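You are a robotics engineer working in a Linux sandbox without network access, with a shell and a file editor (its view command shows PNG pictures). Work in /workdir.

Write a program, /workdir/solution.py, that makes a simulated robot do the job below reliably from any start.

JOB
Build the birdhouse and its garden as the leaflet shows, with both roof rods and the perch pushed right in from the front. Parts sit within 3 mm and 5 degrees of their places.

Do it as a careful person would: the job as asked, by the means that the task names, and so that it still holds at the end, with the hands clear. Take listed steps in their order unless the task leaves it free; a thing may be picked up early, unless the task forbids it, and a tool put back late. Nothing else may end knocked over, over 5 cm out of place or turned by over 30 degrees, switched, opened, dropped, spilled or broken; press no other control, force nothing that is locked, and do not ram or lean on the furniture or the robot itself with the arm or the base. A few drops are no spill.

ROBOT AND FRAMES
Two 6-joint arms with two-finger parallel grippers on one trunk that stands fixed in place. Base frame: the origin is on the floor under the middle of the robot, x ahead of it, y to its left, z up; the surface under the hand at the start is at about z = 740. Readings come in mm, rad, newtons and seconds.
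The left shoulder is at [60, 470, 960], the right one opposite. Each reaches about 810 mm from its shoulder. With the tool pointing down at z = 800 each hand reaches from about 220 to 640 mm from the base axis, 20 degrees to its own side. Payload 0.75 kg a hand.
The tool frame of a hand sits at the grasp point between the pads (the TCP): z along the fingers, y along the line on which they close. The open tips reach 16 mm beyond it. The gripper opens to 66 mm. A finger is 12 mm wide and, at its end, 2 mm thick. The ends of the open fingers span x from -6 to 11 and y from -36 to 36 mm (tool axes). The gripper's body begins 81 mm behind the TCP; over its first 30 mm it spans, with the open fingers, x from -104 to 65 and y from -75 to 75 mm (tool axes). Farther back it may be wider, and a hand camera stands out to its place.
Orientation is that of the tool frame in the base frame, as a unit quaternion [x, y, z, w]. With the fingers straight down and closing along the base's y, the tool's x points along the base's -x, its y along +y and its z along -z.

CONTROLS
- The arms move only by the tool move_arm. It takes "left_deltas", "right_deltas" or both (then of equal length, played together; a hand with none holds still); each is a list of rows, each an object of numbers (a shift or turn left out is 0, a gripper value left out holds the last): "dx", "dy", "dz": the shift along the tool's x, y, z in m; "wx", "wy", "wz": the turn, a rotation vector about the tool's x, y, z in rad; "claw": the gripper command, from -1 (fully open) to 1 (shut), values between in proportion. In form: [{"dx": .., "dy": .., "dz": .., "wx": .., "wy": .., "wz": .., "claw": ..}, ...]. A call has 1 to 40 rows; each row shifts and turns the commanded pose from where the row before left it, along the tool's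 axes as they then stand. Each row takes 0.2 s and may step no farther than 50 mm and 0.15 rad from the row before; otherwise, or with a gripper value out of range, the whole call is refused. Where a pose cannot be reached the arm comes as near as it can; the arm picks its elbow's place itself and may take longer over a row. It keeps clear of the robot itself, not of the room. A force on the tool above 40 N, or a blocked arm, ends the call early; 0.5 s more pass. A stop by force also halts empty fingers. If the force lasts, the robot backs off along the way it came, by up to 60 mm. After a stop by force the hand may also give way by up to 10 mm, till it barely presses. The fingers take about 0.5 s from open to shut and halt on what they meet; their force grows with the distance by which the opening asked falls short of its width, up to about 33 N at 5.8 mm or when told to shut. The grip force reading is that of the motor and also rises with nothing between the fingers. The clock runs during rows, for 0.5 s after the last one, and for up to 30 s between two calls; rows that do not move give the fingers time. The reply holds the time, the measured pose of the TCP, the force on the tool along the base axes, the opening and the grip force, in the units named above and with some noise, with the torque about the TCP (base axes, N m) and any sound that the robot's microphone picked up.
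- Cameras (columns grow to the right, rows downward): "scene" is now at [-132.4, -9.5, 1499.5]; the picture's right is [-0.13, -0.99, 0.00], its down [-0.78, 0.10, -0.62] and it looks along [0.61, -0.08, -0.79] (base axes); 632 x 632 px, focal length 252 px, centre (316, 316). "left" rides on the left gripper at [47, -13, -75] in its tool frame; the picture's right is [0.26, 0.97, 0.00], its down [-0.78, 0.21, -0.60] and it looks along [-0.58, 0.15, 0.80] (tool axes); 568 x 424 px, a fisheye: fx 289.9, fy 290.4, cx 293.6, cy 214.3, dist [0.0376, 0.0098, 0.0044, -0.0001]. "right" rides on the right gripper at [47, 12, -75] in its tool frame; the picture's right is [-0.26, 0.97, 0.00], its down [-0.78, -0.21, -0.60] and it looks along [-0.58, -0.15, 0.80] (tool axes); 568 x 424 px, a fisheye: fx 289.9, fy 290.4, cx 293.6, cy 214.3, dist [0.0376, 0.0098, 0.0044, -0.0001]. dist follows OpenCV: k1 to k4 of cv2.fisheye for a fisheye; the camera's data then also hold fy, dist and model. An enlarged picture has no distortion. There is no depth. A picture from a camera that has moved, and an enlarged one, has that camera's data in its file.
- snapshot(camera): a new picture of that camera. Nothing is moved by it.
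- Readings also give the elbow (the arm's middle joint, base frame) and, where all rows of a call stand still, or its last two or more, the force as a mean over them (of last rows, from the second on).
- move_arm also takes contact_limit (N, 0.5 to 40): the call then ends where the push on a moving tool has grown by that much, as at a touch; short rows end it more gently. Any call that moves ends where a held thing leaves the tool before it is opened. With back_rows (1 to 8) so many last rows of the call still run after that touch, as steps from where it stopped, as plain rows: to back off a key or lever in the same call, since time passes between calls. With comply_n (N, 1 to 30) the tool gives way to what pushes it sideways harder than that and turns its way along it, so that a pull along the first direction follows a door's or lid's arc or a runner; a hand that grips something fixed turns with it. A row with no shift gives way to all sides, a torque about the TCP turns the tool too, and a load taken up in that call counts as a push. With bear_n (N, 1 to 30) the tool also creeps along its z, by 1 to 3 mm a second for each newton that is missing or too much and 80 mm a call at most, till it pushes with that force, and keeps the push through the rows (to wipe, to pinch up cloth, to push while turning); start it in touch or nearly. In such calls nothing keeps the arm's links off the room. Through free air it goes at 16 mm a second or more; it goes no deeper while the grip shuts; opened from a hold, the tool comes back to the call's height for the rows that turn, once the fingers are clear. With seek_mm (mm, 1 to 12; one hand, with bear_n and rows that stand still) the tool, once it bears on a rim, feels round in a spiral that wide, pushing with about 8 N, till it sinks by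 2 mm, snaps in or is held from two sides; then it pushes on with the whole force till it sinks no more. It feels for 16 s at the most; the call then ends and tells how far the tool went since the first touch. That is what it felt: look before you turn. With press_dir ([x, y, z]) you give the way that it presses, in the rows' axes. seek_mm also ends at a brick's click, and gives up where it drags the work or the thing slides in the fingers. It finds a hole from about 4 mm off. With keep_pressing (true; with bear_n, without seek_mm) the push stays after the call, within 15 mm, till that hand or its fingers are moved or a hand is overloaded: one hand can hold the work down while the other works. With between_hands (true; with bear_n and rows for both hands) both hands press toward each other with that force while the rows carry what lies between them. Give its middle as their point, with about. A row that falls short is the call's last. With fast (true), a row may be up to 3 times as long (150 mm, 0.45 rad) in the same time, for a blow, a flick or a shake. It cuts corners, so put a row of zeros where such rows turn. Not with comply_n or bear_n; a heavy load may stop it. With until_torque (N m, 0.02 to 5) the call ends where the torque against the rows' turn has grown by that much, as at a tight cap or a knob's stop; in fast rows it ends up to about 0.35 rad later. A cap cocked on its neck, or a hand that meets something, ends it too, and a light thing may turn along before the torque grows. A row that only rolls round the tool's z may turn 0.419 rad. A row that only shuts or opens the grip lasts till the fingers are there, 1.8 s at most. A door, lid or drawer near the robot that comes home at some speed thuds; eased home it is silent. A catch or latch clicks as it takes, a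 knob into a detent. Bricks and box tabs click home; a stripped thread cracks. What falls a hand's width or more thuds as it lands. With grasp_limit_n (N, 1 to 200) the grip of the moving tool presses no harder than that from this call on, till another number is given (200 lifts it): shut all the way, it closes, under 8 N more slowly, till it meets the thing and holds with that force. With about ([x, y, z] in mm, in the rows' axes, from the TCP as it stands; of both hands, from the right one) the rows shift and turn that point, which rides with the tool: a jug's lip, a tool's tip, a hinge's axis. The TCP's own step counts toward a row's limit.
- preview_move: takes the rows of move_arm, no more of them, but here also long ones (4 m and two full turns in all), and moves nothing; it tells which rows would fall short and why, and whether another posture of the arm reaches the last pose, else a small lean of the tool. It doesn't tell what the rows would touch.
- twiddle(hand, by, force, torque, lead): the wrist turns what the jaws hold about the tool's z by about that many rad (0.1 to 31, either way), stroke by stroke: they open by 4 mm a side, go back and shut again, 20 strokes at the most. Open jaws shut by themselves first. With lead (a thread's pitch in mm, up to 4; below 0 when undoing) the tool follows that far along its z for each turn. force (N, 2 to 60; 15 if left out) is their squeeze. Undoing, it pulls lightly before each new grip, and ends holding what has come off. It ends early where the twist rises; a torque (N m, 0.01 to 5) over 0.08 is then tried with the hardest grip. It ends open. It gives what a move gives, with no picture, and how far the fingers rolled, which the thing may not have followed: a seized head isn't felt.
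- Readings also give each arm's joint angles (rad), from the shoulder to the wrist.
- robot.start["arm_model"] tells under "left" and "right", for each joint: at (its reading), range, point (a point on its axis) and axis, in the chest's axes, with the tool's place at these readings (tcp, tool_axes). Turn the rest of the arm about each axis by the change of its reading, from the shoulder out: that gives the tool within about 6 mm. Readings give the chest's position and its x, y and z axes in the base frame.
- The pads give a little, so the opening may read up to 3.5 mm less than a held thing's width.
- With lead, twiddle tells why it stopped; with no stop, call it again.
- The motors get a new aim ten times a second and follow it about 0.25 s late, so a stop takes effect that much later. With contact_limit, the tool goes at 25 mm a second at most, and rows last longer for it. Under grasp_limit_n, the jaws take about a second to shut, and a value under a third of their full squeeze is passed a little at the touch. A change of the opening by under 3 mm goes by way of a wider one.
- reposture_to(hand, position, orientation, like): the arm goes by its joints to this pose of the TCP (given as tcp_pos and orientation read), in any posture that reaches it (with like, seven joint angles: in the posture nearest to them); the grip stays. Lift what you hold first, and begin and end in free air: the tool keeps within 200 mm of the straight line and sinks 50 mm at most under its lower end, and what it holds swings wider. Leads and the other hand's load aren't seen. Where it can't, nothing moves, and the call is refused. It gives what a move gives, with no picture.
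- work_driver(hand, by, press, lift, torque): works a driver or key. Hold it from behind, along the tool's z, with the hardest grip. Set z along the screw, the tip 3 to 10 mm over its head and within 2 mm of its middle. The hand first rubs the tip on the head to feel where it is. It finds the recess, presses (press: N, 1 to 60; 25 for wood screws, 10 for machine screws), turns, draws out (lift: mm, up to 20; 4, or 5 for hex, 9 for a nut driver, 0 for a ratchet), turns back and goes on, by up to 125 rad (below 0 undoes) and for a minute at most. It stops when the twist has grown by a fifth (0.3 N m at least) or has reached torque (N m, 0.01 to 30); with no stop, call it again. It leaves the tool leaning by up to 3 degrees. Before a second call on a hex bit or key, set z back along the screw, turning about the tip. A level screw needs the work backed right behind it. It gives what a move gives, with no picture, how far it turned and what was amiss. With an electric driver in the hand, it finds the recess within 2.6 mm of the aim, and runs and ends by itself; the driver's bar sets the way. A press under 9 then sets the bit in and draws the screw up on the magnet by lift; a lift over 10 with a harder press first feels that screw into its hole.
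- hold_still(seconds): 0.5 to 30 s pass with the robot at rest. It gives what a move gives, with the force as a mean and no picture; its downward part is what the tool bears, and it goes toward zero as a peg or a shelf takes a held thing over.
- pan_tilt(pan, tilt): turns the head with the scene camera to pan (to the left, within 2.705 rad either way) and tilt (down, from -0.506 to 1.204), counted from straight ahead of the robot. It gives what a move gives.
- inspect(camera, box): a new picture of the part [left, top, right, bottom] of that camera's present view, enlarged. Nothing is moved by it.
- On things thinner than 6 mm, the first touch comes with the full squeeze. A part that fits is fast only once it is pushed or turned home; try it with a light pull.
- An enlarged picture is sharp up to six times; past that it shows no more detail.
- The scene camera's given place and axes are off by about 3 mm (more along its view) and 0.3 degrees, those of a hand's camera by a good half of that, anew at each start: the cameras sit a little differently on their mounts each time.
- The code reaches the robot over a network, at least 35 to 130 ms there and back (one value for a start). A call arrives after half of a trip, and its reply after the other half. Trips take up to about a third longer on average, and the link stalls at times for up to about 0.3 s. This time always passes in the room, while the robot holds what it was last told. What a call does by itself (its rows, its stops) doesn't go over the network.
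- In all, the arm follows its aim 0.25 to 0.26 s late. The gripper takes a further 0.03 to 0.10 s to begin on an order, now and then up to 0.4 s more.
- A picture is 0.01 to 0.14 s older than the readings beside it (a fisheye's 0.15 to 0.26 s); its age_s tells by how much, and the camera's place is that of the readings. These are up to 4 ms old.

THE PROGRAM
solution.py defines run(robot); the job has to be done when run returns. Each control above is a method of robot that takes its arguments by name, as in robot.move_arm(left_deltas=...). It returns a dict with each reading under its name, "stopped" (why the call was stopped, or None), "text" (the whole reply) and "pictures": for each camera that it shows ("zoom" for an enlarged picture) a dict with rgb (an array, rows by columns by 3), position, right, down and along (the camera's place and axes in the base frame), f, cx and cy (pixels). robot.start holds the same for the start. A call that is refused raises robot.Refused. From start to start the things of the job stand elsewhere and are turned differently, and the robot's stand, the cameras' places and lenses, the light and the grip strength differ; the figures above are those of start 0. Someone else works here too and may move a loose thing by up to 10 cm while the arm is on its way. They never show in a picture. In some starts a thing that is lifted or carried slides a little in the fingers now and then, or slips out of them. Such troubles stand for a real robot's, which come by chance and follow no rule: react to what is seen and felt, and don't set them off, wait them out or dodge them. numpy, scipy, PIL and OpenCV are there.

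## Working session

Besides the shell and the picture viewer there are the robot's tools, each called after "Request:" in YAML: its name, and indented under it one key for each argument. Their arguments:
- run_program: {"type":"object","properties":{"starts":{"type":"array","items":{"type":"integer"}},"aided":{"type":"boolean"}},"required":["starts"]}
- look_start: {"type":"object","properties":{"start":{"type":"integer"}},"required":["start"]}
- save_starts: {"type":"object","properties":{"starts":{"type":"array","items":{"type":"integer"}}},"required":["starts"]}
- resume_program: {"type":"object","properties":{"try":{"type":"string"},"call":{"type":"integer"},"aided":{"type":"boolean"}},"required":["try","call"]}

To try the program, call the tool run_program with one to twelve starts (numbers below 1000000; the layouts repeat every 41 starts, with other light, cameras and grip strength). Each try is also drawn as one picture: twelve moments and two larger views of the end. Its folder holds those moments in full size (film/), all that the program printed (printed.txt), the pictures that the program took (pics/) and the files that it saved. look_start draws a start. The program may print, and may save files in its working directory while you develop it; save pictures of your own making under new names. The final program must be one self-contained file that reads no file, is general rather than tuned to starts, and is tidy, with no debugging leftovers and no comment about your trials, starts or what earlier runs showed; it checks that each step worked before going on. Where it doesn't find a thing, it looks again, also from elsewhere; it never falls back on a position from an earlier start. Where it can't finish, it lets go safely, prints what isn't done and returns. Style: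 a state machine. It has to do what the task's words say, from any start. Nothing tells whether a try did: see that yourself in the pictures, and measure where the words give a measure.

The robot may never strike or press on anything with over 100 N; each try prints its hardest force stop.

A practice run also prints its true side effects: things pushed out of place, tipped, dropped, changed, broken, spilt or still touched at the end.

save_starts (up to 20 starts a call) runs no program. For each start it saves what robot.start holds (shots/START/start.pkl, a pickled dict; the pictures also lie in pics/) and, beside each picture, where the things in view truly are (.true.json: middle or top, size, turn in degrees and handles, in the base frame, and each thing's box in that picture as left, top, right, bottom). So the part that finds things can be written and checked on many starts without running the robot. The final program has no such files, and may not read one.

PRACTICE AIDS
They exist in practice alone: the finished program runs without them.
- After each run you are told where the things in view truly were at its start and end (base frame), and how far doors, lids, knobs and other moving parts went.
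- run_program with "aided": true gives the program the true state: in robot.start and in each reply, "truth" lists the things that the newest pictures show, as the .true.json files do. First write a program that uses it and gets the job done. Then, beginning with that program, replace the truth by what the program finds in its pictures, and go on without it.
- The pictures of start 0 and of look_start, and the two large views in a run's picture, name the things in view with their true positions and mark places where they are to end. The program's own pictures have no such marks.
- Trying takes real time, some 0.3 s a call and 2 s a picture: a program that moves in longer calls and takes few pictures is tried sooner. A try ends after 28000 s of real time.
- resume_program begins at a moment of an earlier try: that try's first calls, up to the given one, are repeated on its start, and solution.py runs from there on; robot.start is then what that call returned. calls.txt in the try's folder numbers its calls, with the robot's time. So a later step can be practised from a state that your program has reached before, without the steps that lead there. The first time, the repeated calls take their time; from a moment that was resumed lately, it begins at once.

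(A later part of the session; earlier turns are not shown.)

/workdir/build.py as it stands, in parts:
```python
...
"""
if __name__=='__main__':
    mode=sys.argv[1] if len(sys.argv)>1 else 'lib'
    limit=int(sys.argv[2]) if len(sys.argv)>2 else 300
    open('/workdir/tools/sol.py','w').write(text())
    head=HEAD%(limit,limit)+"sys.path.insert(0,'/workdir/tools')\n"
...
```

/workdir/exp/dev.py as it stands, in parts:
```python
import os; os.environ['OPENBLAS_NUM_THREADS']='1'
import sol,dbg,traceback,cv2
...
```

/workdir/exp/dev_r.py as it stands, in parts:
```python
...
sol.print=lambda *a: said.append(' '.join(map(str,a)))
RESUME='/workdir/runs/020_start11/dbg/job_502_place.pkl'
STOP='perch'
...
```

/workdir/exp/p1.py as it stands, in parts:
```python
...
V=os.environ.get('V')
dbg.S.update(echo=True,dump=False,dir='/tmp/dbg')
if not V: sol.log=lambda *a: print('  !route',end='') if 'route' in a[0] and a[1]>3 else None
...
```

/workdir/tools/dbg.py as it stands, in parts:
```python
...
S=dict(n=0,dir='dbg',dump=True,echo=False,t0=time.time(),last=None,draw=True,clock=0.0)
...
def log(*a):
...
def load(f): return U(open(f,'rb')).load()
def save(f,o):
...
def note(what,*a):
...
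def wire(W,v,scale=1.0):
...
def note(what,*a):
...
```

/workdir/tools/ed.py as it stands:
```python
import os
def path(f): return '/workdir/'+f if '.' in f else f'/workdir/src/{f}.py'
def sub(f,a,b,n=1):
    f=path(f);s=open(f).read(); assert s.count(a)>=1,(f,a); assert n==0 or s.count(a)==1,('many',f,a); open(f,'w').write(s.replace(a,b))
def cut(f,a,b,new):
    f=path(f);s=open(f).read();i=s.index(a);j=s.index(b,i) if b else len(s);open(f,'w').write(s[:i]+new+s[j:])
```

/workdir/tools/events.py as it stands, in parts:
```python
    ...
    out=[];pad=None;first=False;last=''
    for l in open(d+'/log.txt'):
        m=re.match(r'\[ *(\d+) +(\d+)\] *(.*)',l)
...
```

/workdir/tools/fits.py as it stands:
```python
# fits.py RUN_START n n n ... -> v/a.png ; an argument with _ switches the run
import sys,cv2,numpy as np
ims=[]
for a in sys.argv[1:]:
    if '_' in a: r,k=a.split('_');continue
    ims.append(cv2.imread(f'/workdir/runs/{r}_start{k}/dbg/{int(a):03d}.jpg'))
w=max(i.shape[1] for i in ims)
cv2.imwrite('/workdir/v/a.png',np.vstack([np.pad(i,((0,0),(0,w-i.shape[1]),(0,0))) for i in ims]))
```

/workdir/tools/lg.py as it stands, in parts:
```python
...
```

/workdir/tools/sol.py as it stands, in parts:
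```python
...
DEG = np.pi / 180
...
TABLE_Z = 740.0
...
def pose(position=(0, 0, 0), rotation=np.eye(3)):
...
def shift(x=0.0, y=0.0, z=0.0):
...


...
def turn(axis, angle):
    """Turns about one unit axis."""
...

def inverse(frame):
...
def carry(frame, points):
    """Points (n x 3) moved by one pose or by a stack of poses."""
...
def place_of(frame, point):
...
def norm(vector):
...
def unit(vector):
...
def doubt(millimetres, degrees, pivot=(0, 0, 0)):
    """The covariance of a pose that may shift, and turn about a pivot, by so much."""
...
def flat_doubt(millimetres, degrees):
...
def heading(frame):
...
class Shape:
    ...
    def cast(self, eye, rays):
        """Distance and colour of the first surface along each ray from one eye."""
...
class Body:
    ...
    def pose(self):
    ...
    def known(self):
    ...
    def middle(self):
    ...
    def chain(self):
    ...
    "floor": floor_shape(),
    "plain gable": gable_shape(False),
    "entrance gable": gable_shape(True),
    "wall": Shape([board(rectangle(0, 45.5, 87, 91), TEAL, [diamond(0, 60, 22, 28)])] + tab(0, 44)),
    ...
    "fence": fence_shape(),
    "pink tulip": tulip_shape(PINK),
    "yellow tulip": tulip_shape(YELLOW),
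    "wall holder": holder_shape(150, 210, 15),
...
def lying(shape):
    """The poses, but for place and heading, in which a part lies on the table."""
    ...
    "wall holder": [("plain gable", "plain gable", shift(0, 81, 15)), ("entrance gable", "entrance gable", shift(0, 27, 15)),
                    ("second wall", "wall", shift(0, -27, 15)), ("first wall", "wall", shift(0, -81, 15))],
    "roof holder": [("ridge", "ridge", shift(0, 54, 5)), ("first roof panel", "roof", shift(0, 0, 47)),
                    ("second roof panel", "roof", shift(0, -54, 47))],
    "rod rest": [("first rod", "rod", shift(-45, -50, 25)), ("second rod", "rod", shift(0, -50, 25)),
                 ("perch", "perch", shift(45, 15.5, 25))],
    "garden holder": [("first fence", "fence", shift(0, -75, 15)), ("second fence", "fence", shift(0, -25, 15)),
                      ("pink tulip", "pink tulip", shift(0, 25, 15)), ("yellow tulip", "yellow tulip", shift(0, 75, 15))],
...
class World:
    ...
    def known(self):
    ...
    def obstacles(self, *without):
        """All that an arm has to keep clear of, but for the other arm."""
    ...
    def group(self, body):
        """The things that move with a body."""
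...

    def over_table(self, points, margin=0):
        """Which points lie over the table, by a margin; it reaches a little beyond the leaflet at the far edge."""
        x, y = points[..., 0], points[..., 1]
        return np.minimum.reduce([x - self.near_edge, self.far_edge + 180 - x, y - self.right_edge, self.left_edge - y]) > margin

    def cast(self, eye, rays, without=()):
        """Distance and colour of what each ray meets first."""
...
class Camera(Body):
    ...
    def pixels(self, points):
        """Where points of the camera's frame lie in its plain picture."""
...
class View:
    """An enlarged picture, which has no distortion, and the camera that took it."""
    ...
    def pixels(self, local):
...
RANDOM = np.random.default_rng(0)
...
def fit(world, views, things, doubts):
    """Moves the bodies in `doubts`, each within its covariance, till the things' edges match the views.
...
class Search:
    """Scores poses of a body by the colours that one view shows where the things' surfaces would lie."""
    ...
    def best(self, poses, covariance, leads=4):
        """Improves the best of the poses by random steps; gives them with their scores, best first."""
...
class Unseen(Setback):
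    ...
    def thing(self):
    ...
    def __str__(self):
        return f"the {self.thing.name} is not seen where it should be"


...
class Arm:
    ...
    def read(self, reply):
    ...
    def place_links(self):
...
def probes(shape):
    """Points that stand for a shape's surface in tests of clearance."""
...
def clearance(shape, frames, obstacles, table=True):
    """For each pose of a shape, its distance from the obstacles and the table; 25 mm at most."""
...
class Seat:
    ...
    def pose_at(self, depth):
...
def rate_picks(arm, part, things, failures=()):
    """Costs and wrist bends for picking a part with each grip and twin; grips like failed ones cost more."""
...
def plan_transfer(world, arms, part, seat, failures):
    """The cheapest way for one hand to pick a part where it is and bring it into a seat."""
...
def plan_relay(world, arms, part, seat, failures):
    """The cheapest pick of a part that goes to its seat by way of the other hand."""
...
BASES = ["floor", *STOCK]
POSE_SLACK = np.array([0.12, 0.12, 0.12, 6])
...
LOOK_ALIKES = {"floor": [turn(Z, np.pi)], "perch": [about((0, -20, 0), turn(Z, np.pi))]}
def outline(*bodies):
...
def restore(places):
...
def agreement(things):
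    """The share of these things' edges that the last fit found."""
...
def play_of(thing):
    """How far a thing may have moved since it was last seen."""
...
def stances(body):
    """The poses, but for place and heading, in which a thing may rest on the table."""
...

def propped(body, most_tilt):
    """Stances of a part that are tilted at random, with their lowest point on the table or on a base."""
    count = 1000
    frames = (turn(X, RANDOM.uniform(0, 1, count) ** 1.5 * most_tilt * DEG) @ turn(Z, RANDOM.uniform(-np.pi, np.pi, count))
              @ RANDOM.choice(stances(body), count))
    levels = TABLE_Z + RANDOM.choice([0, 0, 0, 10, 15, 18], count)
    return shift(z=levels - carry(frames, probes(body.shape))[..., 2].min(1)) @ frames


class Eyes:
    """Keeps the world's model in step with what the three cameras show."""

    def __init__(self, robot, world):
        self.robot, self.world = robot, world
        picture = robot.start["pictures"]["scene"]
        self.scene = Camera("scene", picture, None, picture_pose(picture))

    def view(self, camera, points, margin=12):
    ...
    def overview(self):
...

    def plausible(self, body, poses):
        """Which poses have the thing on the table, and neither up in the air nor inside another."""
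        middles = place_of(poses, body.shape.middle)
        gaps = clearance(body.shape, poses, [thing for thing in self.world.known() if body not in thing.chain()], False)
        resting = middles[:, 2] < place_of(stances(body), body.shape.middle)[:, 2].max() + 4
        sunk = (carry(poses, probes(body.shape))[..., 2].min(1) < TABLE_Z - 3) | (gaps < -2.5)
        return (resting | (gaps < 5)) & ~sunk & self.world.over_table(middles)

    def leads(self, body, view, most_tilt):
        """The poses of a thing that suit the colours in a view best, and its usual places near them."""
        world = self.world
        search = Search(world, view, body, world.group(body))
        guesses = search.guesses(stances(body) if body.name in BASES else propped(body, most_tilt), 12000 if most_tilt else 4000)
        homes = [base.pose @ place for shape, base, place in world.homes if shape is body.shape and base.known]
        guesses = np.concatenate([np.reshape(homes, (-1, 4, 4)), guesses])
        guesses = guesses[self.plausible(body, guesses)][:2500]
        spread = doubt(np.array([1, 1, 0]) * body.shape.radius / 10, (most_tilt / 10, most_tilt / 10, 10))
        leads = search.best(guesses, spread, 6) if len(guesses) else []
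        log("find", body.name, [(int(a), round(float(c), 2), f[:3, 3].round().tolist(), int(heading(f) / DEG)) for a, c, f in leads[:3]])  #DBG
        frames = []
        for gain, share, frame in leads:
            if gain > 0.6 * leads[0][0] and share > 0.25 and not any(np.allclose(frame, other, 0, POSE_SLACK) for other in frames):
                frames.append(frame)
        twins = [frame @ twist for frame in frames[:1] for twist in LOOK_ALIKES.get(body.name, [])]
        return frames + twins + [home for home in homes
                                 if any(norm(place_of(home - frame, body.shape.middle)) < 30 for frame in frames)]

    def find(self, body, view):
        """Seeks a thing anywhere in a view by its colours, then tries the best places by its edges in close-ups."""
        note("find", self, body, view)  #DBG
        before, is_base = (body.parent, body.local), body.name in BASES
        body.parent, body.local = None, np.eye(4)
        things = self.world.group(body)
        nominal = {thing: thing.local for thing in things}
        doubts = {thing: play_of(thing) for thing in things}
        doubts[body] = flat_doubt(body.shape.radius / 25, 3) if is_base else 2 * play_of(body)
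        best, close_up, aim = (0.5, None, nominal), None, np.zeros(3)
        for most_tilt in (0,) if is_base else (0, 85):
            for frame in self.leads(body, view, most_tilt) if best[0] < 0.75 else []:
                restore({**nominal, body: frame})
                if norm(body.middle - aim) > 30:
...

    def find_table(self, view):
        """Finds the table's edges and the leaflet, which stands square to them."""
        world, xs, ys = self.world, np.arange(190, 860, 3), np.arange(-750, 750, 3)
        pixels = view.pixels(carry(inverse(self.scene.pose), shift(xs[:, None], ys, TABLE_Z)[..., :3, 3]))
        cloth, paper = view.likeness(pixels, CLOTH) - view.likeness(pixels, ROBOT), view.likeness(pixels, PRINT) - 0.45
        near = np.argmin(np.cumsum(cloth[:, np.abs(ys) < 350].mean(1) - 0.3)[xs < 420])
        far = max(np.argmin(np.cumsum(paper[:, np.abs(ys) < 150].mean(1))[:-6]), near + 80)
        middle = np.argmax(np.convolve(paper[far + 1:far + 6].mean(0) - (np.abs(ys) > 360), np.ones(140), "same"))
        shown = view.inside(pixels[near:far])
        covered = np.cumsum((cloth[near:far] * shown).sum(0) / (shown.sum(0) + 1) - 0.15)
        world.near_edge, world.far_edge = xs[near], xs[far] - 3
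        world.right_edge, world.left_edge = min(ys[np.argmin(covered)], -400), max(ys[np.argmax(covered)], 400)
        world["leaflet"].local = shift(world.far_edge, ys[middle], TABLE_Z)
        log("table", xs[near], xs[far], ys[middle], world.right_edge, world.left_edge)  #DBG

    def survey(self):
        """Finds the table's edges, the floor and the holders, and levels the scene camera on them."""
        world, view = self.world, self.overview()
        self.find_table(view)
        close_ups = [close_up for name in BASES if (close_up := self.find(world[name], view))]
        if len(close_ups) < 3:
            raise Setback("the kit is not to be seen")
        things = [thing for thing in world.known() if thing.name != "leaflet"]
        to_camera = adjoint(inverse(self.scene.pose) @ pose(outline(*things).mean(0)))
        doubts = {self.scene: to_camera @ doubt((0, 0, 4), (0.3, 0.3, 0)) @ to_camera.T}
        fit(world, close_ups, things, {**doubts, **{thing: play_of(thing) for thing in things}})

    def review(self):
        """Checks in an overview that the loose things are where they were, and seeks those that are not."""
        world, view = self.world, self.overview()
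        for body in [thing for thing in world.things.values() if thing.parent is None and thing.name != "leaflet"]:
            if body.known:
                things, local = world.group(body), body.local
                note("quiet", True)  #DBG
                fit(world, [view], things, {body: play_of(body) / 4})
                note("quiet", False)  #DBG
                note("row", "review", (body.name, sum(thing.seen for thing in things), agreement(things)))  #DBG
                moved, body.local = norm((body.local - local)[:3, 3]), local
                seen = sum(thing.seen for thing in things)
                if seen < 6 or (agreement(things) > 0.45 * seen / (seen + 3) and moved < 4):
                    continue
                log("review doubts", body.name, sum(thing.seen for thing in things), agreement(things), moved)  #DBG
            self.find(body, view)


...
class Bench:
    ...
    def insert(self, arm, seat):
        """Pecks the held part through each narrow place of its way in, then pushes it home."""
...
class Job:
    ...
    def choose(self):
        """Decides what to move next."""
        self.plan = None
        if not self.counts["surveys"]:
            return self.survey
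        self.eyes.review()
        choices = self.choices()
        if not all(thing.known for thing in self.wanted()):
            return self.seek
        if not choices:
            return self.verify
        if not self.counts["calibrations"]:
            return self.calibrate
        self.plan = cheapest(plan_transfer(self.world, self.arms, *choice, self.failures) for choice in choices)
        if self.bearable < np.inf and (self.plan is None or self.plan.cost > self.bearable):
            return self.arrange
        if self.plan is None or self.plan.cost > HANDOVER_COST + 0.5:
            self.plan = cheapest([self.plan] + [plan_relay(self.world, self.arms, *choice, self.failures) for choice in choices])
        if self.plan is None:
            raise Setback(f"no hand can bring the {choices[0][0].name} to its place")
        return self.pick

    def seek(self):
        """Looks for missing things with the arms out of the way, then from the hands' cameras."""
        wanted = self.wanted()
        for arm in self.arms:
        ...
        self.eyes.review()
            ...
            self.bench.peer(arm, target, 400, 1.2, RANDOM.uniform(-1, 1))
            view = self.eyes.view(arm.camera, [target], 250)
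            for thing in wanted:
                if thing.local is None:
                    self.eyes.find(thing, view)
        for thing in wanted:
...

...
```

```bash
cd /workdir; for k in 58 59 3 49 50 41 42 47 55 60 45 53; do echo "== $k: $(python3 tools/lg.py 023_$k 'INJECT|SETBACK|SAYS stopped|CRASH' 0 3000 64 | grep -v injected | sed 's/SETBACK/!/; s/ to its place//; s/ where it should be//' | cut -d' ' -f2- | uniq -c | sed 's/^ *1 //; s/^ *//' | tr '\n' ';' | cut -c1-520)"; done
```

```text
== 58: INJECT EG [528.5 278.5 972.3];2 ! seek the EG is nowhere to be seen ;2 ! pick the EG is not seen ;2 ! seek the EG is nowhere to be seen ;3 ! choose no hand can bring the EG ;
== 59: INJECT 2RP [549.3 -129.1 995.6];! pick the 2RP has moved ;8 ! place the 2RP is not seen ;
== 3: INJECT pinkT [466.0 202.4 841.6];INJECT EG [414.3 -23.3 854.6];! place the EG has slid in the fingers ;SAYS stopped in row 4 (L hand): the held thing L the tool; the c;! place the L arm was stopped: stopped in row 4 (L hand): ;SAYS stopped in row 1 (L hand): the held thing L the tool; the c;! recover the L arm was stopped: stopped in row 1 (L hand);INJECT ridge [553.1 -108.1 933.3];9 ! choose no hand can bring the ridge ;
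== 49: INJECT ridge [444.5 1.9 940.7];9 ! choose no hand can bring the ridge ;
== 50: INJECT 2wall [515.6 352.7 857.3];INJECT 1wall [440.1 162.4 938.4];INJECT ridge [381.3 58.9 938.5];9 ! choose no hand can bring the ridge ;
== 41: INJECT yellowT [356.9 172.7 837.9];INJECT EG [321.5 -0.5 859.7];INJECT 1wall [496.2 110.1 929.1];9 ! choose no hand can bring the 1wall ;
== 42: INJECT pinkT [399.7 296.2 844.1];INJECT PG [624.4 295.6 1180.5];! pick the fingers are held up short of the PG ;INJECT 2fence [370.7 213.2 925.9];
== 47: INJECT ridge [531.1 -133.9 833.3];9 ! choose no hand can bring the ridge ;
== 55: 
== 60: INJECT PG [437.1 14.5 1084.2];4 ! seek the PG is nowhere to be seen ;2 ! pick the PG is not seen ;3 ! seek the PG is nowhere to be seen ;
== 45: ! place the PG has slid in the fingers ;INJECT EG [576.5 315.4 844.0];INJECT 2wall [429.0 115.9 979.1];INJECT 1wall [562.5 212.2 857.1];INJECT ridge [540.6 -68.4 908.4];9 ! choose no hand can bring the ridge ;
== 53: INJECT PG [535.4 387.4 879.9];7 ! seek the PG is nowhere to be seen ;2 ! pick the PG is not seen ;
```

```bash
cd /workdir && cat > tools/last.py <<'EOF'
# last.py RUN k:name ... : the last fit picture of a thing
import sys,re,cv2,numpy as np
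ims=[]
for a in sys.argv[2:]:
    k,name=a.split(':');d=f'/workdir/runs/{sys.argv[1]}_start{k}';best=None;cand=[]
    for l in open(d+'/log.txt'):
        m=re.search(r'fit (\d+) \S+ [a-z ]*%s[a-z ]* (\d+)/(\d+)%%'%name,l)
        if m: cand.append((int(m[3]),int(m[1])))
        if '] find ' in l or 'STATE' in l:
            if cand and 'STATE' in l: best=max(cand);cand=[]
    im=cv2.imread(d+'/dbg/%03d.jpg'%best[1])[:,:568];im=cv2.resize(im,(420,420),interpolation=cv2.INTER_AREA)
    cv2.putText(im,'%s %d%%'%(a,best[0]),(60,16),0,0.6,(0,255,255),2);ims.append(im)
ims+=[ims[0]*0]*(-len(ims)%4)
cv2.imwrite('/workdir/v/a.png',np.vstack([np.hstack(ims[i:i+4]) for i in range(0,len(ims),4)]))
EOF
python3 tools/last.py 023 3:ridge 49:ridge 50:ridge 47:ridge 45:ridge 41:wall 58:entrance 53:plain
```

```text
(no output)
```

View /workdir/v/a.png

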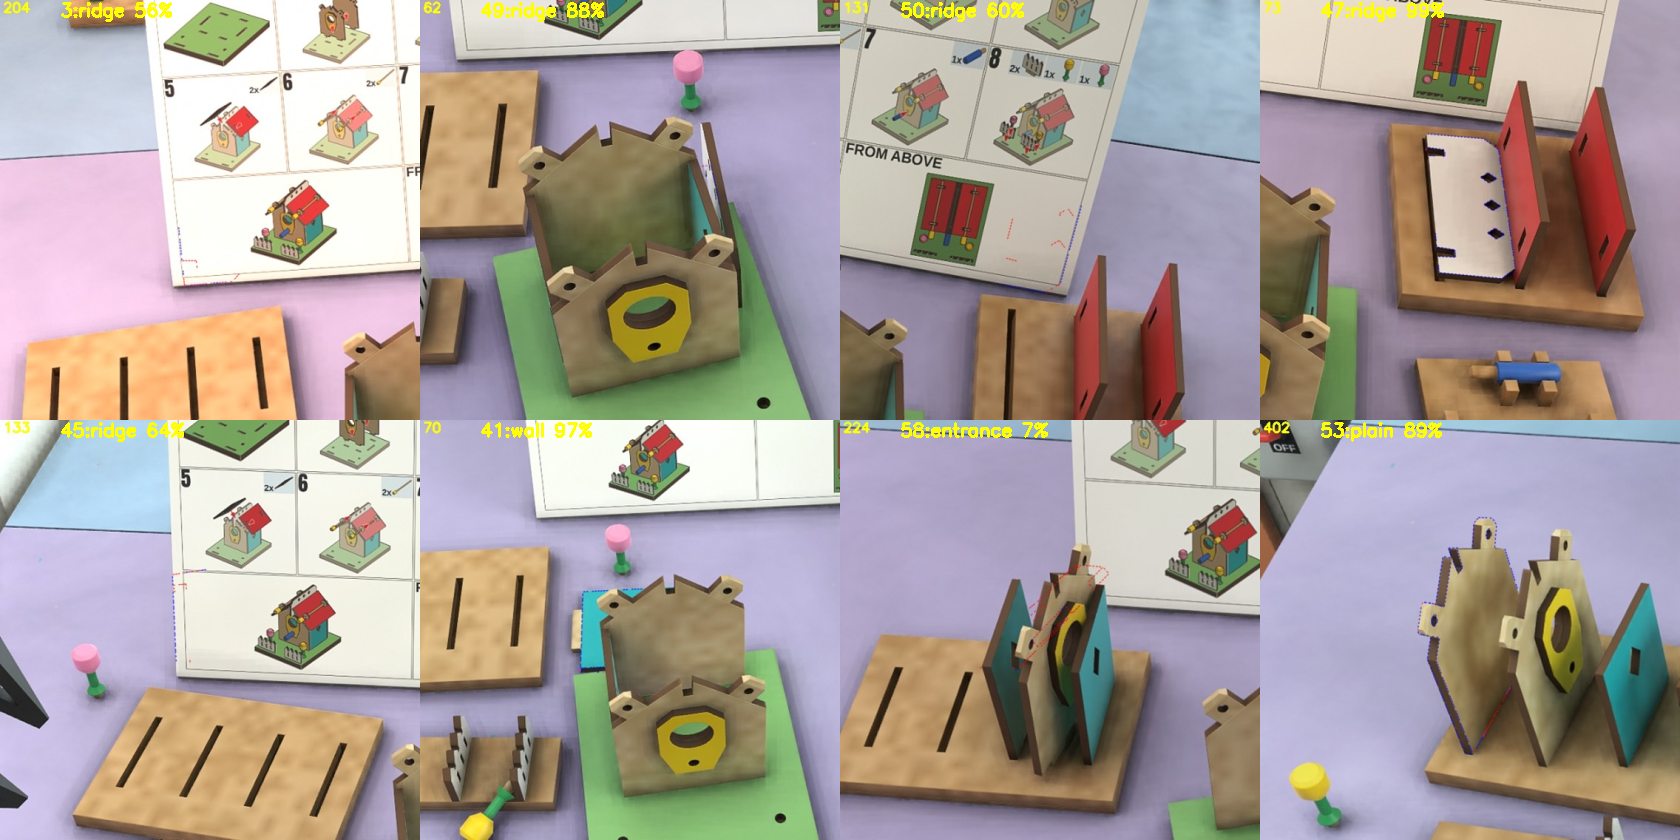

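```bash
cd /workdir && python3 tools/lg.py 023_3 'INJECT|SETBACK|miss|found|plan|gripped|peck' 230 420 140 | head -24; echo; python3 tools/lg.py 023_59 'INJECT|SETBACK|miss|found|plan|gripped|surprise' 480 700 130 | sed -n '/INJECT/,$p' | head -24
```

```text
238 miss back gable [25.9 1.4 0.5] [1.3 0.1 25.8 -0.1 -0.4 0.4] pad [-0.3 0.0 114.1]
247 peck 8.5 1 [2.6 1.0 0.2]
248 peck None 1 [0.2 1.7 0.6]
248 miss back gable [0.1 0.1 0.6] [0.1 0.1 0.1 -0.6 -0.1 0.1] pad [-0.4 0.1 114.2]
253 miss back gable [0.2 0.3 0.2] [0.2 -0.2 0.1 -0.1 -0.1 -0.1] pad [3.9 -76.8 9.7]
253 found pinkT [515.45 353.5 749.93] 68.19 0.66
253 plan EG -> front gable L cost 0.3 pad [0. 0. 115.] z [0.4 0.1 -0.9] xz 0.4 flip 1
277 gripped EG 5.4 [-1.8 0.8 -2.]
292 INJECT EG [414.3 -23.3 854.6]
294 SETBACK bring injected drop of EG 
294 found pinkT [512.7 352.03 753.09] 66.82 0.75
298 miss front gable [8.9 4.0 0.3] [3.8 1.0 8.8 -0.0 -0.3 0.1] pad [0.4 0.1 141.7]
300 peck 8.5 1 [8.9 2.8 0.6]
302 miss front gable [11.1 1.6 0.7] [1.4 -0.4 10.8 0.2 -0.6 -0.4] pad [0.7 0.1 141.5]
302 SETBACK place the EG has slid in the fingers 
306 found pinkT [513.38 352.39 752.28] 67.21 0.69
306 miss front gable [28.9 1.9 0.9] [-1.7 -0.4 28.8 0.0 0.2 -0.9] pad [0.7 0.3 141.7]
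314 SETBACK place the L arm was stopped: stopped in row 4 (L hand): the held thing L the tool; the commanded pose is now the measured one 
314 SETBACK recover the L arm was stopped: stopped in row 1 (L hand): the held thing L the tool; the commanded pose is now the measured one 
324 found EG [435.59 -21.84 765.18] -93.11 0.95
324 found pinkT [512.22 351.7 753.71] 88.33 0.67
324 plan EG -> front gable R cost 7.5 pad [35. -6. 80.] z [0.3 -0.0 -1.0] xz 0.3 flip 1
359 gripped EG 39.7 [-0.1 -0.6 0.1]
363 plan EG -> front gable L cost 3.5 pad [0. 0. 115.] z [-0.9 -0.3 -0.] xz 0.0 flip 1

541 INJECT 2RP [549.3 -129.1 995.6]
543 SETBACK bring injected drop of 2RP 
559 found 2RP [515. -106.89 815.99] 169.10 0.88
559 plan 2RP -> L RP R cost 3.3 pad [61. -0. 0.] z [0.6 -0.0 -0.8] xz 0.6 flip 1
578 surprise [26.4 -5.2 -38.3]
578 SETBACK pick the 2RP has moved 
586 plan 2RP -> L RP R cost 2.0 pad [61. -0. -12.] z [0.1 -0.0 -1.0] xz 0.1 flip 1
594 surprise [-3.2 -0.7 -8.2]
597 surprise [0.1 -0.2 -0.8]
607 gripped 2RP 5.0 [-0.8 -0.6 0.4]
620 SETBACK place the 2RP is not seen where it should be 
620 SETBACK place the 2RP is not seen where it should be 
620 SETBACK place the 2RP is not seen where it should be 
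620 SETBACK place the 2RP is not seen where it should be 
620 SETBACK place the 2RP is not seen where it should be 
620 SETBACK place the 2RP is not seen where it should be 
620 SETBACK place the 2RP is not seen where it should be 
620 SETBACK place the 2RP is not seen where it should be 
```

```bash
cd /workdir && python3 tools/lg.py 023_59 'fit' 594 620 110 | head -7; python3 tools/fits.py 023_59 $(python3 tools/lg.py 023_59 'fit' 597 620 110 | head -2 | cut -d' ' -f3)
```

```text
594 fit 81 0.6s 2RP 103/91% floor 145/87% PG 120/93% EG 271/93% 2wall 68/80% 1wall 5/100% ridge 101/88% 1RP 251/95
597 fit 82 0.4s 2RP 91/79% floor 109/98% PG 101/92% EG 274/93% 2wall 67/79% 1wall 11/99% ridge 107/89% 1RP 233/95%
620 fit 83 0.9s 2RP 578/30% floor 118/91% PG 100/58% EG 414/92% 2wall 131/62% 1wall 20/60% ridge 77/88% 1RP 111/97
620 fit 84 0.9s 2RP 576/30% floor 117/91% PG 99/58% EG 414/92% 2wall 131/63% 1wall 20/59% ridge 88/85% 1RP 111/97%
620 fit 85 0.9s 2RP 576/30% floor 117/91% PG 99/58% EG 413/92% 2wall 131/63% 1wall 20/59% ridge 89/85% 1RP 112/98%
620 fit 86 0.9s 2RP 577/30% floor 118/91% PG 98/58% EG 414/92% 2wall 134/62% 1wall 20/53% ridge 74/89% 1RP 112/97%
620 fit 87 0.9s 2RP 581/30% floor 116/91% PG 98/58% EG 413/92% 2wall 136/62% 1wall 21/55% ridge 84/85% 1RP 112/97%
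```

View /workdir/v/a.png

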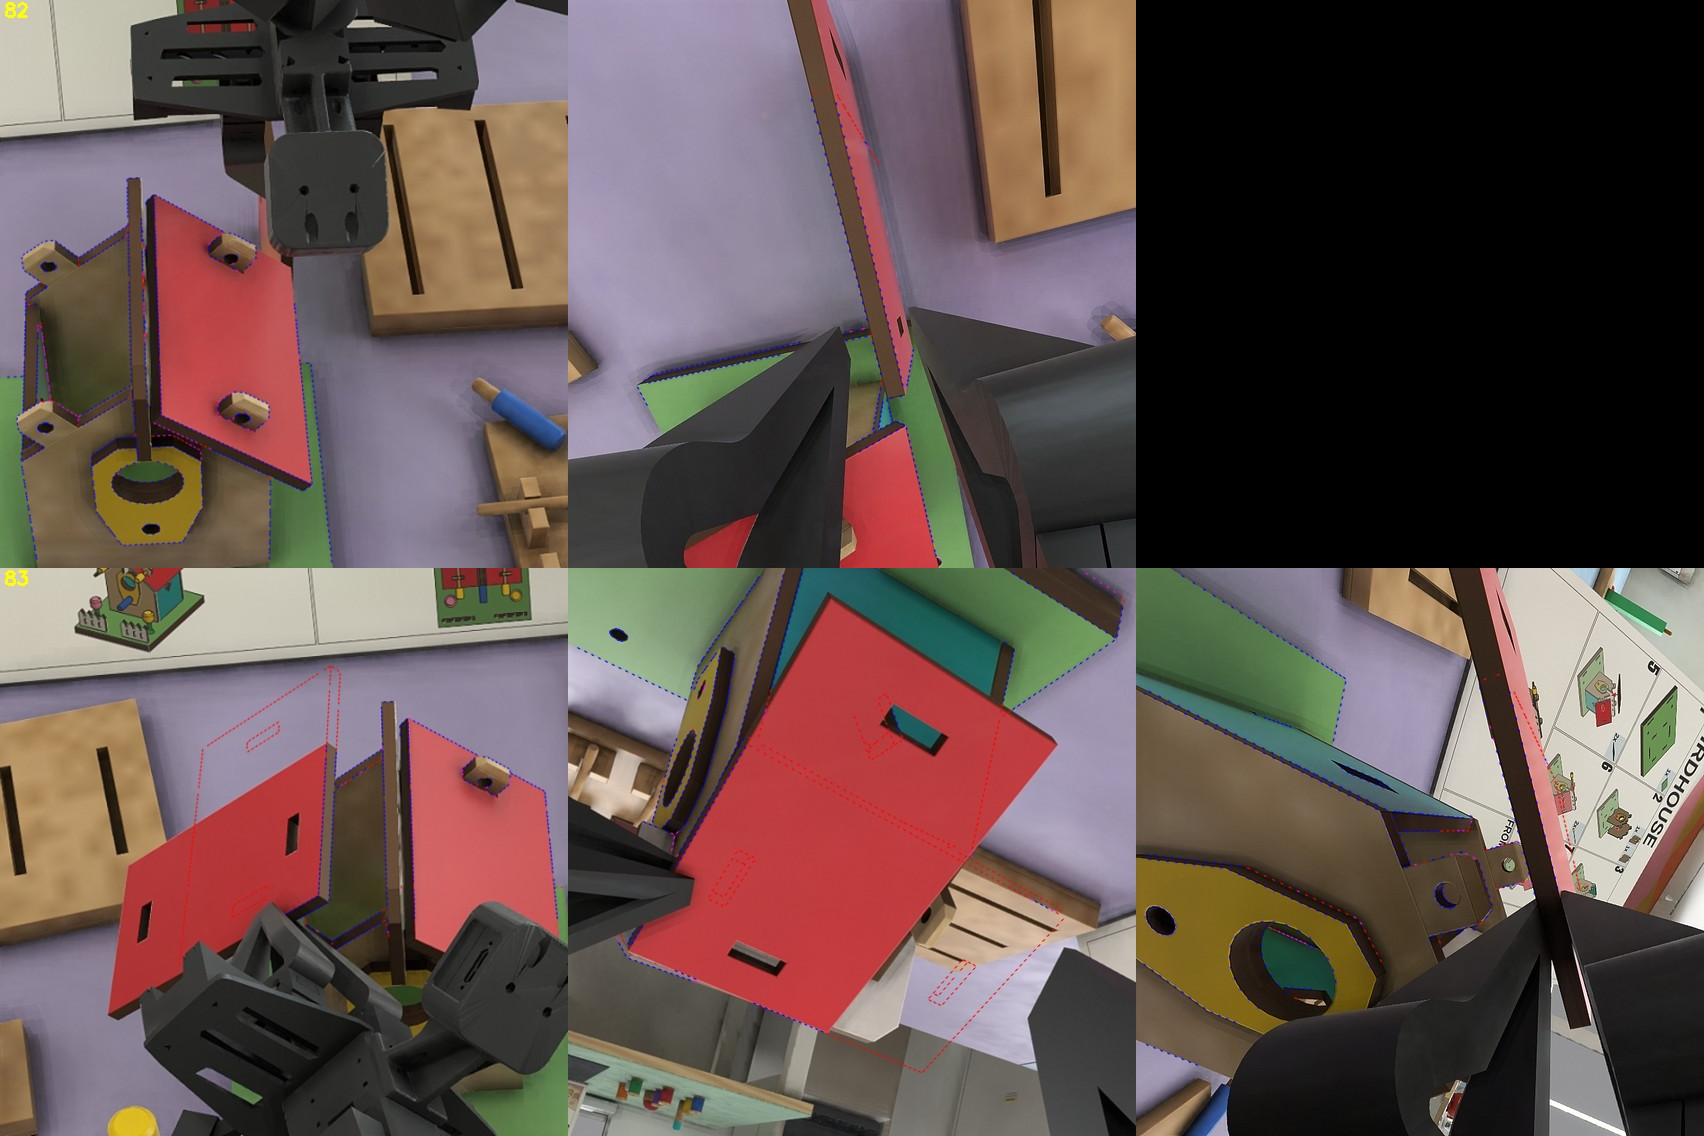

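```bash
cd /workdir && cat > exp/f1.py <<'EOF'
# offline: the first find of each dropped part
import os; os.environ['OPENBLAS_NUM_THREADS']='1'
import sys,glob,time;sys.path.insert(0,'/workdir/tools')
from sol import *
import dbg,sol
dbg.S.update(echo=bool(os.environ.get('V')),dump=False,dir='/tmp/dbg');os.chdir('/tmp')
C=[(3,'ridge',(567,-112,779)),(49,'ridge',(445,-1,784)),(50,'ridge',(380,59,904)),(47,'ridge',(527,-157,762)),(45,'ridge',(533,-68,766)),
(58,'entrance gable',(540,265,826)),(53,'plain gable',(531,380,818)),(59,'second roof panel',(560,-112,782)),(41,'first wall',(496,63,743)),(41,'yellow tulip',(310,167,757)),(3,'pink tulip',(519,349,750)),(42,'second fence',(0,0,0))]
def case(k,name):
    f=f'/tmp/case_{k}_{name}.txt'
    if not os.path.exists(f):
        for p in sorted(glob.glob(f'/workdir/runs/023_start{k}/dbg/find_*'),key=lambda p:int(p[:-4].split('_')[-1]))[8:]:
            e,b,v=dbg.load(p)
            if b.name==name: open(f,'a').write(p+'\n')
    ps=open(f).read().split('\n')[:-1]
    for p in ps[:3][::-1]:
        e,b,v=dbg.load(p)
        if v.camera.name=='scene': return e,b,v
def zoom(v,camera,points,margin=12):
    px=v.pixels(carry(inverse(camera.pose),points));c=(px.min(0)+px.max(0))/2;h=max((px.max(0)-px.min(0)).max()/2+margin*v.focal/900,55);s=min(280/h,2.5)
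    im=cv2.warpAffine(v.raw,np.array([[s,0,(h-c[0])*s],[0,s,(h-c[1])*s]]),(int(2*h*s),)*2,flags=cv2.INTER_CUBIC)
    cc=(v.centre+h-c)*s+.5
    return View(dict(rgb=im,f=v.focal*s,cx=cc[0],cy=cc[1]),camera)
if __name__=='__main__':
  ims=[]
  for i in map(int,sys.argv[1:]) if sys.argv[1:] else range(len(C)):
    k,name,true=C[i];e,b,v=case(k,name);e.view=lambda *a: zoom(v,*a);t=time.time();e.find_table(v)
    b.parent=b.local=None
    r=e.find(b,[v])
    print(i,k,name,None if r is None else (b.middle-true).round(),'%.0fs'%(time.time()-t))
    if r is not None: dbg.save(f'/tmp/found_{i}.pkl',b.local)
    im=cv2.resize(dbg.wire(e.world,zoom(v,v.camera,[b.middle if r else true],100)),(330,330));cv2.putText(im,str(i),(4,16),0,0.6,(255,255,0),2);ims.append(im)
  ims+=[ims[0]*0]*(-len(ims)%4)
  cv2.imwrite('/workdir/v/a.png',np.vstack([np.hstack(ims[i:i+4]) for i in range(0,len(ims),4)])[...,::-1])
EOF
cat > /tmp/e5.py <<'EOF'
import sys;sys.path.insert(0,'/workdir/tools')
from ed import *
cut('g_eyes','def propped(','class Eyes','''def propped(body, most_tilt):
    """Stances of a part that are tilted at random, with their lowest point on the table, on a base or on the house."""
    count = 2000
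    frames = (turn(X, RANDOM.uniform(0, most_tilt * DEG, count)) @ turn(Z, RANDOM.uniform(-np.pi, np.pi, count))
              @ RANDOM.choice(stances(body), count))
    levels = np.where(RANDOM.random(count) < most_tilt / 300, RANDOM.uniform(20, 150, count),
                      RANDOM.choice([0, 0, 0, 10, 15, 18], count))
    return shift(z=TABLE_Z + levels - carry(frames, probes(body.shape))[..., 2].min(1)) @ frames


''')
cut('g_eyes','    def plausible(','    def find_table','''    def plausible(self, body, poses):
        """Which poses have the thing over the table and in a place of its own, or neither in the air nor inside another."""
        middles = place_of(poses, body.shape.middle)
        gaps = clearance(body.shape, poses, [thing for thing in self.world.known() if body not in thing.chain()], False)
        resting = middles[:, 2] < place_of(stances(body), body.shape.middle)[:, 2].max() + 4
        sunk = (carry(poses, probes(body.shape))[..., 2].min(1) < TABLE_Z - 3) | (gaps < -2.5)
        at_home = (norm(middles[:, None] - place_of(self.world.homes_of(body), body.shape.middle)) < 10).any(1)
        return ((resting | (gaps < 5)) & ~sunk | at_home) & self.world.over_table(middles)

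    def leads(self, body, view, most_tilt):
        """The poses of a thing that suit the colours in a view best, and its usual places near them."""
        search, homes = Search(self.world, view, body, self.world.group(body)), self.world.homes_of(body)
        guesses = search.guesses(stances(body) if body.name in BASES else propped(body, most_tilt), 4000 + 200 * most_tilt)
        guesses = np.concatenate([homes, guesses])
        guesses = guesses[self.plausible(body, guesses)][:2500 + 30 * most_tilt]
        spread = doubt(np.array([1, 1, most_tilt / 180]) * body.shape.radius / 10, (most_tilt / 10, most_tilt / 10, 10))
        leads = search.best(guesses, spread, 6 + most_tilt // 15) if len(guesses) else []
        log("find", body.name, [(int(a), round(float(c), 2), f[:3, 3].round().tolist(), int(heading(f) / DEG)) for a, c, f in leads[:3]])  #DBG
        frames = []
        for gain, share, frame in leads:
            if gain > 0.6 * leads[0][0] and share > 0.25 and not any(np.allclose(frame, other, 0, POSE_SLACK) for other in frames):
                frames.append(frame)
        twins = [frame @ twist for frame in frames[:1] for twist in LOOK_ALIKES.get(body.name, [])]
        return [home for home in homes if any(norm(place_of(home - frame, body.shape.middle)) < 30 for frame in frames)
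                ] + frames + twins

    def find(self, body, views):
        """Seeks a thing anywhere in the views by its colours, then tries the best places by its edges in close-ups."""
        note("find", self, body, views)  #DBG
        before, is_base = (body.parent, body.local), body.name in BASES
        body.parent, body.local = None, np.eye(4)
        things = self.world.group(body)
        nominal = {thing: thing.local for thing in things}
        doubts = {thing: play_of(thing) for thing in things}
        best, close_ups, aim = (0.5, None, nominal), None, np.zeros(3)
        for most_tilt, view in itertools.product((0,) if is_base else (0, 90), views):
            for frame in self.leads(body, view, most_tilt) if best[0] < 0.75 else []:
                restore({**nominal, body: frame})
                if norm(body.middle - aim) > 30:
                    if best[0] > 0.7:
                        continue
                    close_ups, aim = [self.view(each.camera, outline(*things), 25) for each in views], body.middle
                ray = unit(body.middle - view.camera.pose[:3, 3])
                depth = np.r_[ray @ frame[:3, :3] * most_tilt / 6, 0, 0, 0]
                doubts[body] = flat_doubt(body.shape.radius / 25, 3) if is_base else 2 * play_of(body) + np.outer(depth, depth)
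                fit(self.world, close_ups, things, doubts)
                frames = pose(np.outer([0] if is_base else [0, -3, 3, -6, 6, -9, 9], ray)) @ body.pose
                frames = frames[self.plausible(body, frames)]
                if agreement(things) > best[0] and len(frames):
                    best = (agreement(things), close_ups[0], {**nominal, body: frames[0]})
        restore(best[2])
        if best[1] is None:
            body.parent, body.local = before
        else:  #DBG
            log("found", body.name, body.middle, heading(body.pose) / DEG, best[0])  #DBG
        return best[1]

''')
sub('g_eyes','''ys[middle], TABLE_Z)
''','''ys[middle], TABLE_Z)
        fit(world, [view], [world["leaflet"]], {world["leaflet"]: doubt((3, 25, 0), (0, 1, 0.5))})
''')
sub('g_eyes','self.find(world[name], view)','self.find(world[name], [view])')
sub('g_eyes','self.find(body, view)\n','self.find(body, [view])\n')
sub('c_world','''    def over_table(''','''    def homes_of(self, part):
        """The poses that a part of this shape has in the holders and in the house."""
        return np.reshape([base.pose @ place for shape, base, place in self.homes if shape is part.shape and base.known], (-1, 4, 4))

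    def over_table(''')
sub('i_job','''            view = self.eyes.view(arm.camera, [target], 250)
''','''            views = [self.eyes.view(arm.camera, [target], 250), self.eyes.overview()]
''')
sub('i_job','self.eyes.find(thing, view)','self.eyes.find(thing, views)')
EOF
echo >> src/g_eyes.py; python3 /tmp/e5.py; python3 build.py; timeout 570 python3 exp/f1.py
```

```text
0 3 ridge None 3s
1 49 ridge None 2s
2 50 ridge None 2s
3 47 ridge [ 7. -3. -1.] 1s
4 45 ridge None 2s
5 58 entrance gable None 4s
6 53 plain gable [ 3.  9. -1.] 1s
7 59 second roof panel [-31.   3.  24.] 3s
8 41 first wall [ 0. -8. -0.] 1s
9 41 yellow tulip [ -6. -10.  10.] 2s
10 3 pink tulip None 1s
11 42 second fence [269. 224. 745.] 2s
```

View /workdir/v/a.png

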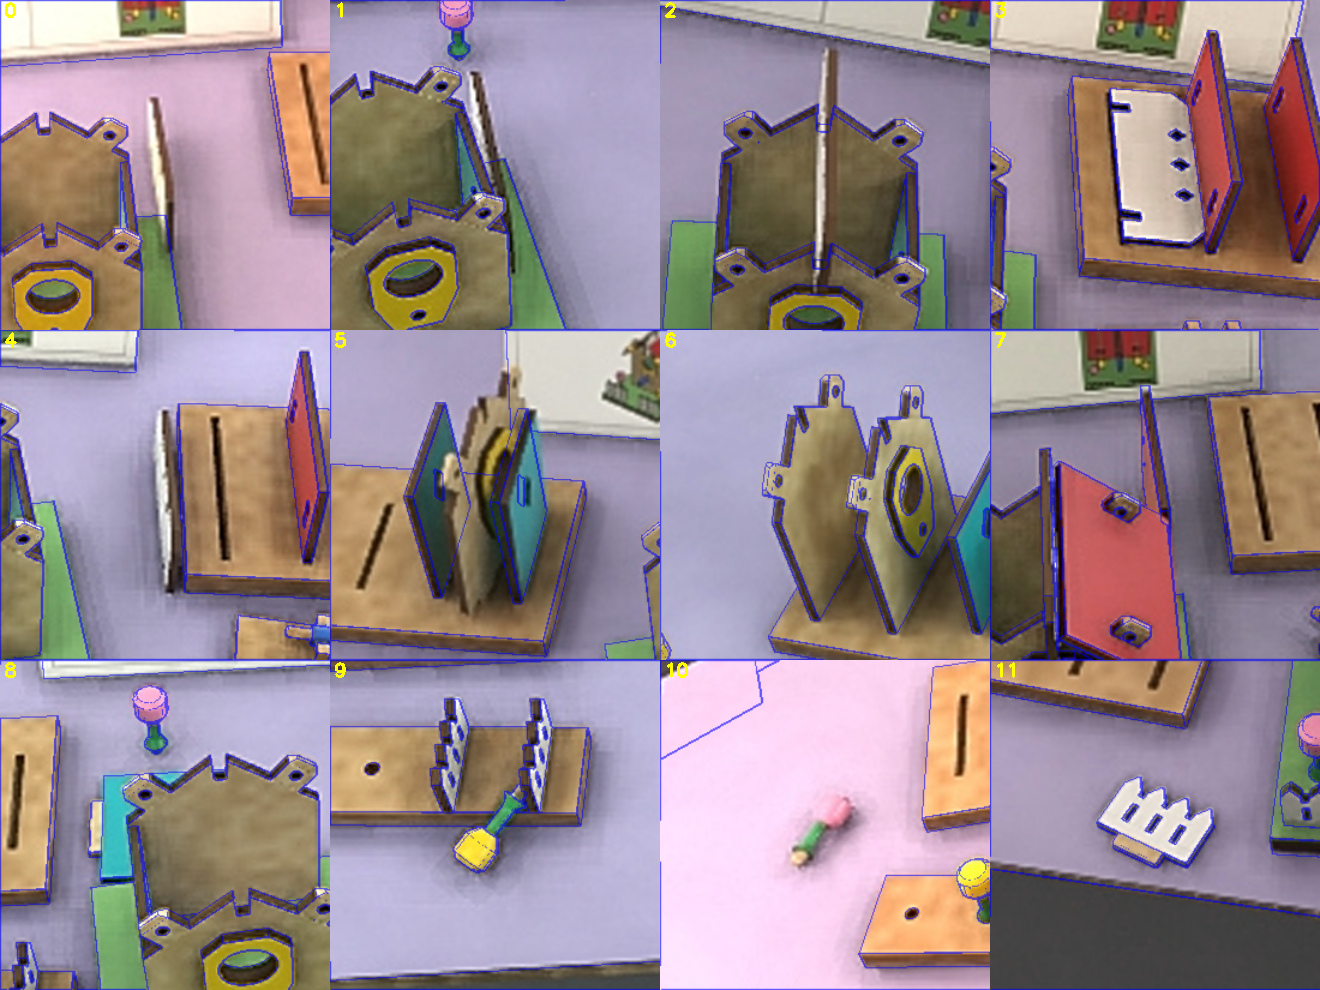

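```bash
cd /workdir && cat > exp/m1.py <<'EOF'
# offline: can parts that lie flat near their way be brought home?
import os; os.environ['OPENBLAS_NUM_THREADS']='1'
import sys,glob,time;sys.path.insert(0,'/workdir/tools')
from top import *
import dbg,sol
sol.log=sol.note=lambda *a:None
rng=np.random.default_rng(1)
def cases(run):
    seen=set()
    for f in sorted(glob.glob(f'/workdir/runs/{run}/dbg/job_*_pick.pkl')):
        j=dbg.load(f);p=j.plan
        if p.seat not in j.seats or p.part.shape in seen or 'pink' in p.part.name: continue
        seen.add(p.part.shape);part=p.part;a,b=part.middle,p.seat.pose_at(0)[:3,3];part.parent=None
        for arm in j.arms: arm.joints=np.array([0.45*arm.sign,-0.45,1.95,0,1.45,0]);arm.place_links()
        for _ in range(300):
            c=a+(b-a)*rng.random()+rng.normal(size=3)*40
            h=1200-j.world.cast(np.r_[c[:2],1200],np.array([-Z]),[part,*j.world.links])[0][0]-TABLE_Z
            if h>20 or not j.world.over_table(c,15): continue
            part.local=shift(c[0],c[1],h)@turn(Z,rng.uniform(0,6.3))@rng.choice(lying(part.shape))
            if clearance(part.shape,shift(z=[2])@part.local,j.world.obstacles(part),False)[0]>0: break
        yield j,part,p.seat,h
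if __name__=='__main__':
  for k in sys.argv[1:]:
    for j,part,seat,h in cases('020_start'+k):
        p=plan_transfer(j.world,j.arms,part,seat,[]) or plan_relay(j.world,j.arms,part,seat,[])
        n=sum(np.isfinite(rate_picks(a,part,j.world.obstacles())[0]).sum() for a in j.arms)
        s='%.0f'%p.cost if p else 'NO%d'%n
        if p is None and hasattr(sol,'plan_push'):
            q=plan_push(j.world,j.arms,part,seat,[]);s+='>%.0f'%q.cost if q else '>X'
        print('%s(%d,%d,%d):%s'%(part.name.replace('first ','').replace('second ','')[:5],*part.middle[:2],h,s),end=' ',flush=True)
    print()
EOF
sed -i 's/^def load(f): return U(open(f,.rb.)).load()/def load(f):\n    import sol\n    sol.World.right_edge,sol.World.left_edge=-540,580\n    return U(open(f,"rb")).load()/' tools/dbg.py; (timeout 550 python3 exp/m1.py 2 5 7 10 > /tmp/a.txt 2>&1 & timeout 550 python3 exp/m1.py 11 12 13 15 > /tmp/b.txt 2>&1; wait); cat /tmp/a.txt /tmp/b.txt
```

```text
plain(610,147,0):NO0 entra(592,404,14):8 wall(538,347,14):12 ridge(615,-25,0):NO0 roof (696,-304,18):10 rod(357,-195,0):2 perch(395,-78,17):5 yello(377,-71,17):1 fence(424,119,0):9 
plain(497,24,17):10 entra(388,104,17):7 wall(518,212,14):10 ridge(459,-142,0):9 roof (614,-186,18):7 rod(384,-37,17):2 perch(367,-138,0):1 yello(319,43,17):7 fence(341,52,17):NO0 
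plain(448,110,17):10 entra(386,43,17):7 wall(630,313,14):12 ridge(585,-21,0):9 roof (489,-62,17):NO0 rod(414,-54,17):2 perch(426,36,17):NO0 yello(405,342,0):1 fence(354,200,0):12 
plain(484,101,17):10 entra(439,64,17):9 wall(557,389,14):11 ridge(537,-107,18):11 roof (519,-99,18):6 rod(376,-131,9):5 perch(374,45,17):6 yello(329,79,17):8 fence(539,311,14):12 
plain(571,47,0):11 entra(568,325,14):7 wall(430,136,0):9 ridge(557,-201,18):12 roof (525,-228,18):8 rod(343,-191,0):3 perch(357,-126,17):4 fence(343,-49,17):NO0 yello(429,178,0):3 
plain(468,409,14):8 entra(345,18,17):7 wall(469,308,14):10 ridge(485,-79,0):9 roof (578,-161,18):7 rod(282,-105,0):4 perch(263,-98,0):6 yello(388,174,0):NO0 fence(290,172,0):16 
plain(422,92,17):9 entra(272,54,17):6 wall(546,310,14):11 ridge(515,-12,0):NO0 roof (565,-147,18):8 rod(399,-50,0):2 perch(312,-36,17):3 yello(284,113,17):6 fence(272,183,0):12 
plain(430,1,17):10 entra(305,-34,17):8 wall(488,162,14):12 ridge(532,-131,0):9 roof (542,-216,18):7 rod(270,-71,17):NO0 perch(418,-218,0):4 yello(279,33,17):NO0 fence(270,147,0):11 
```

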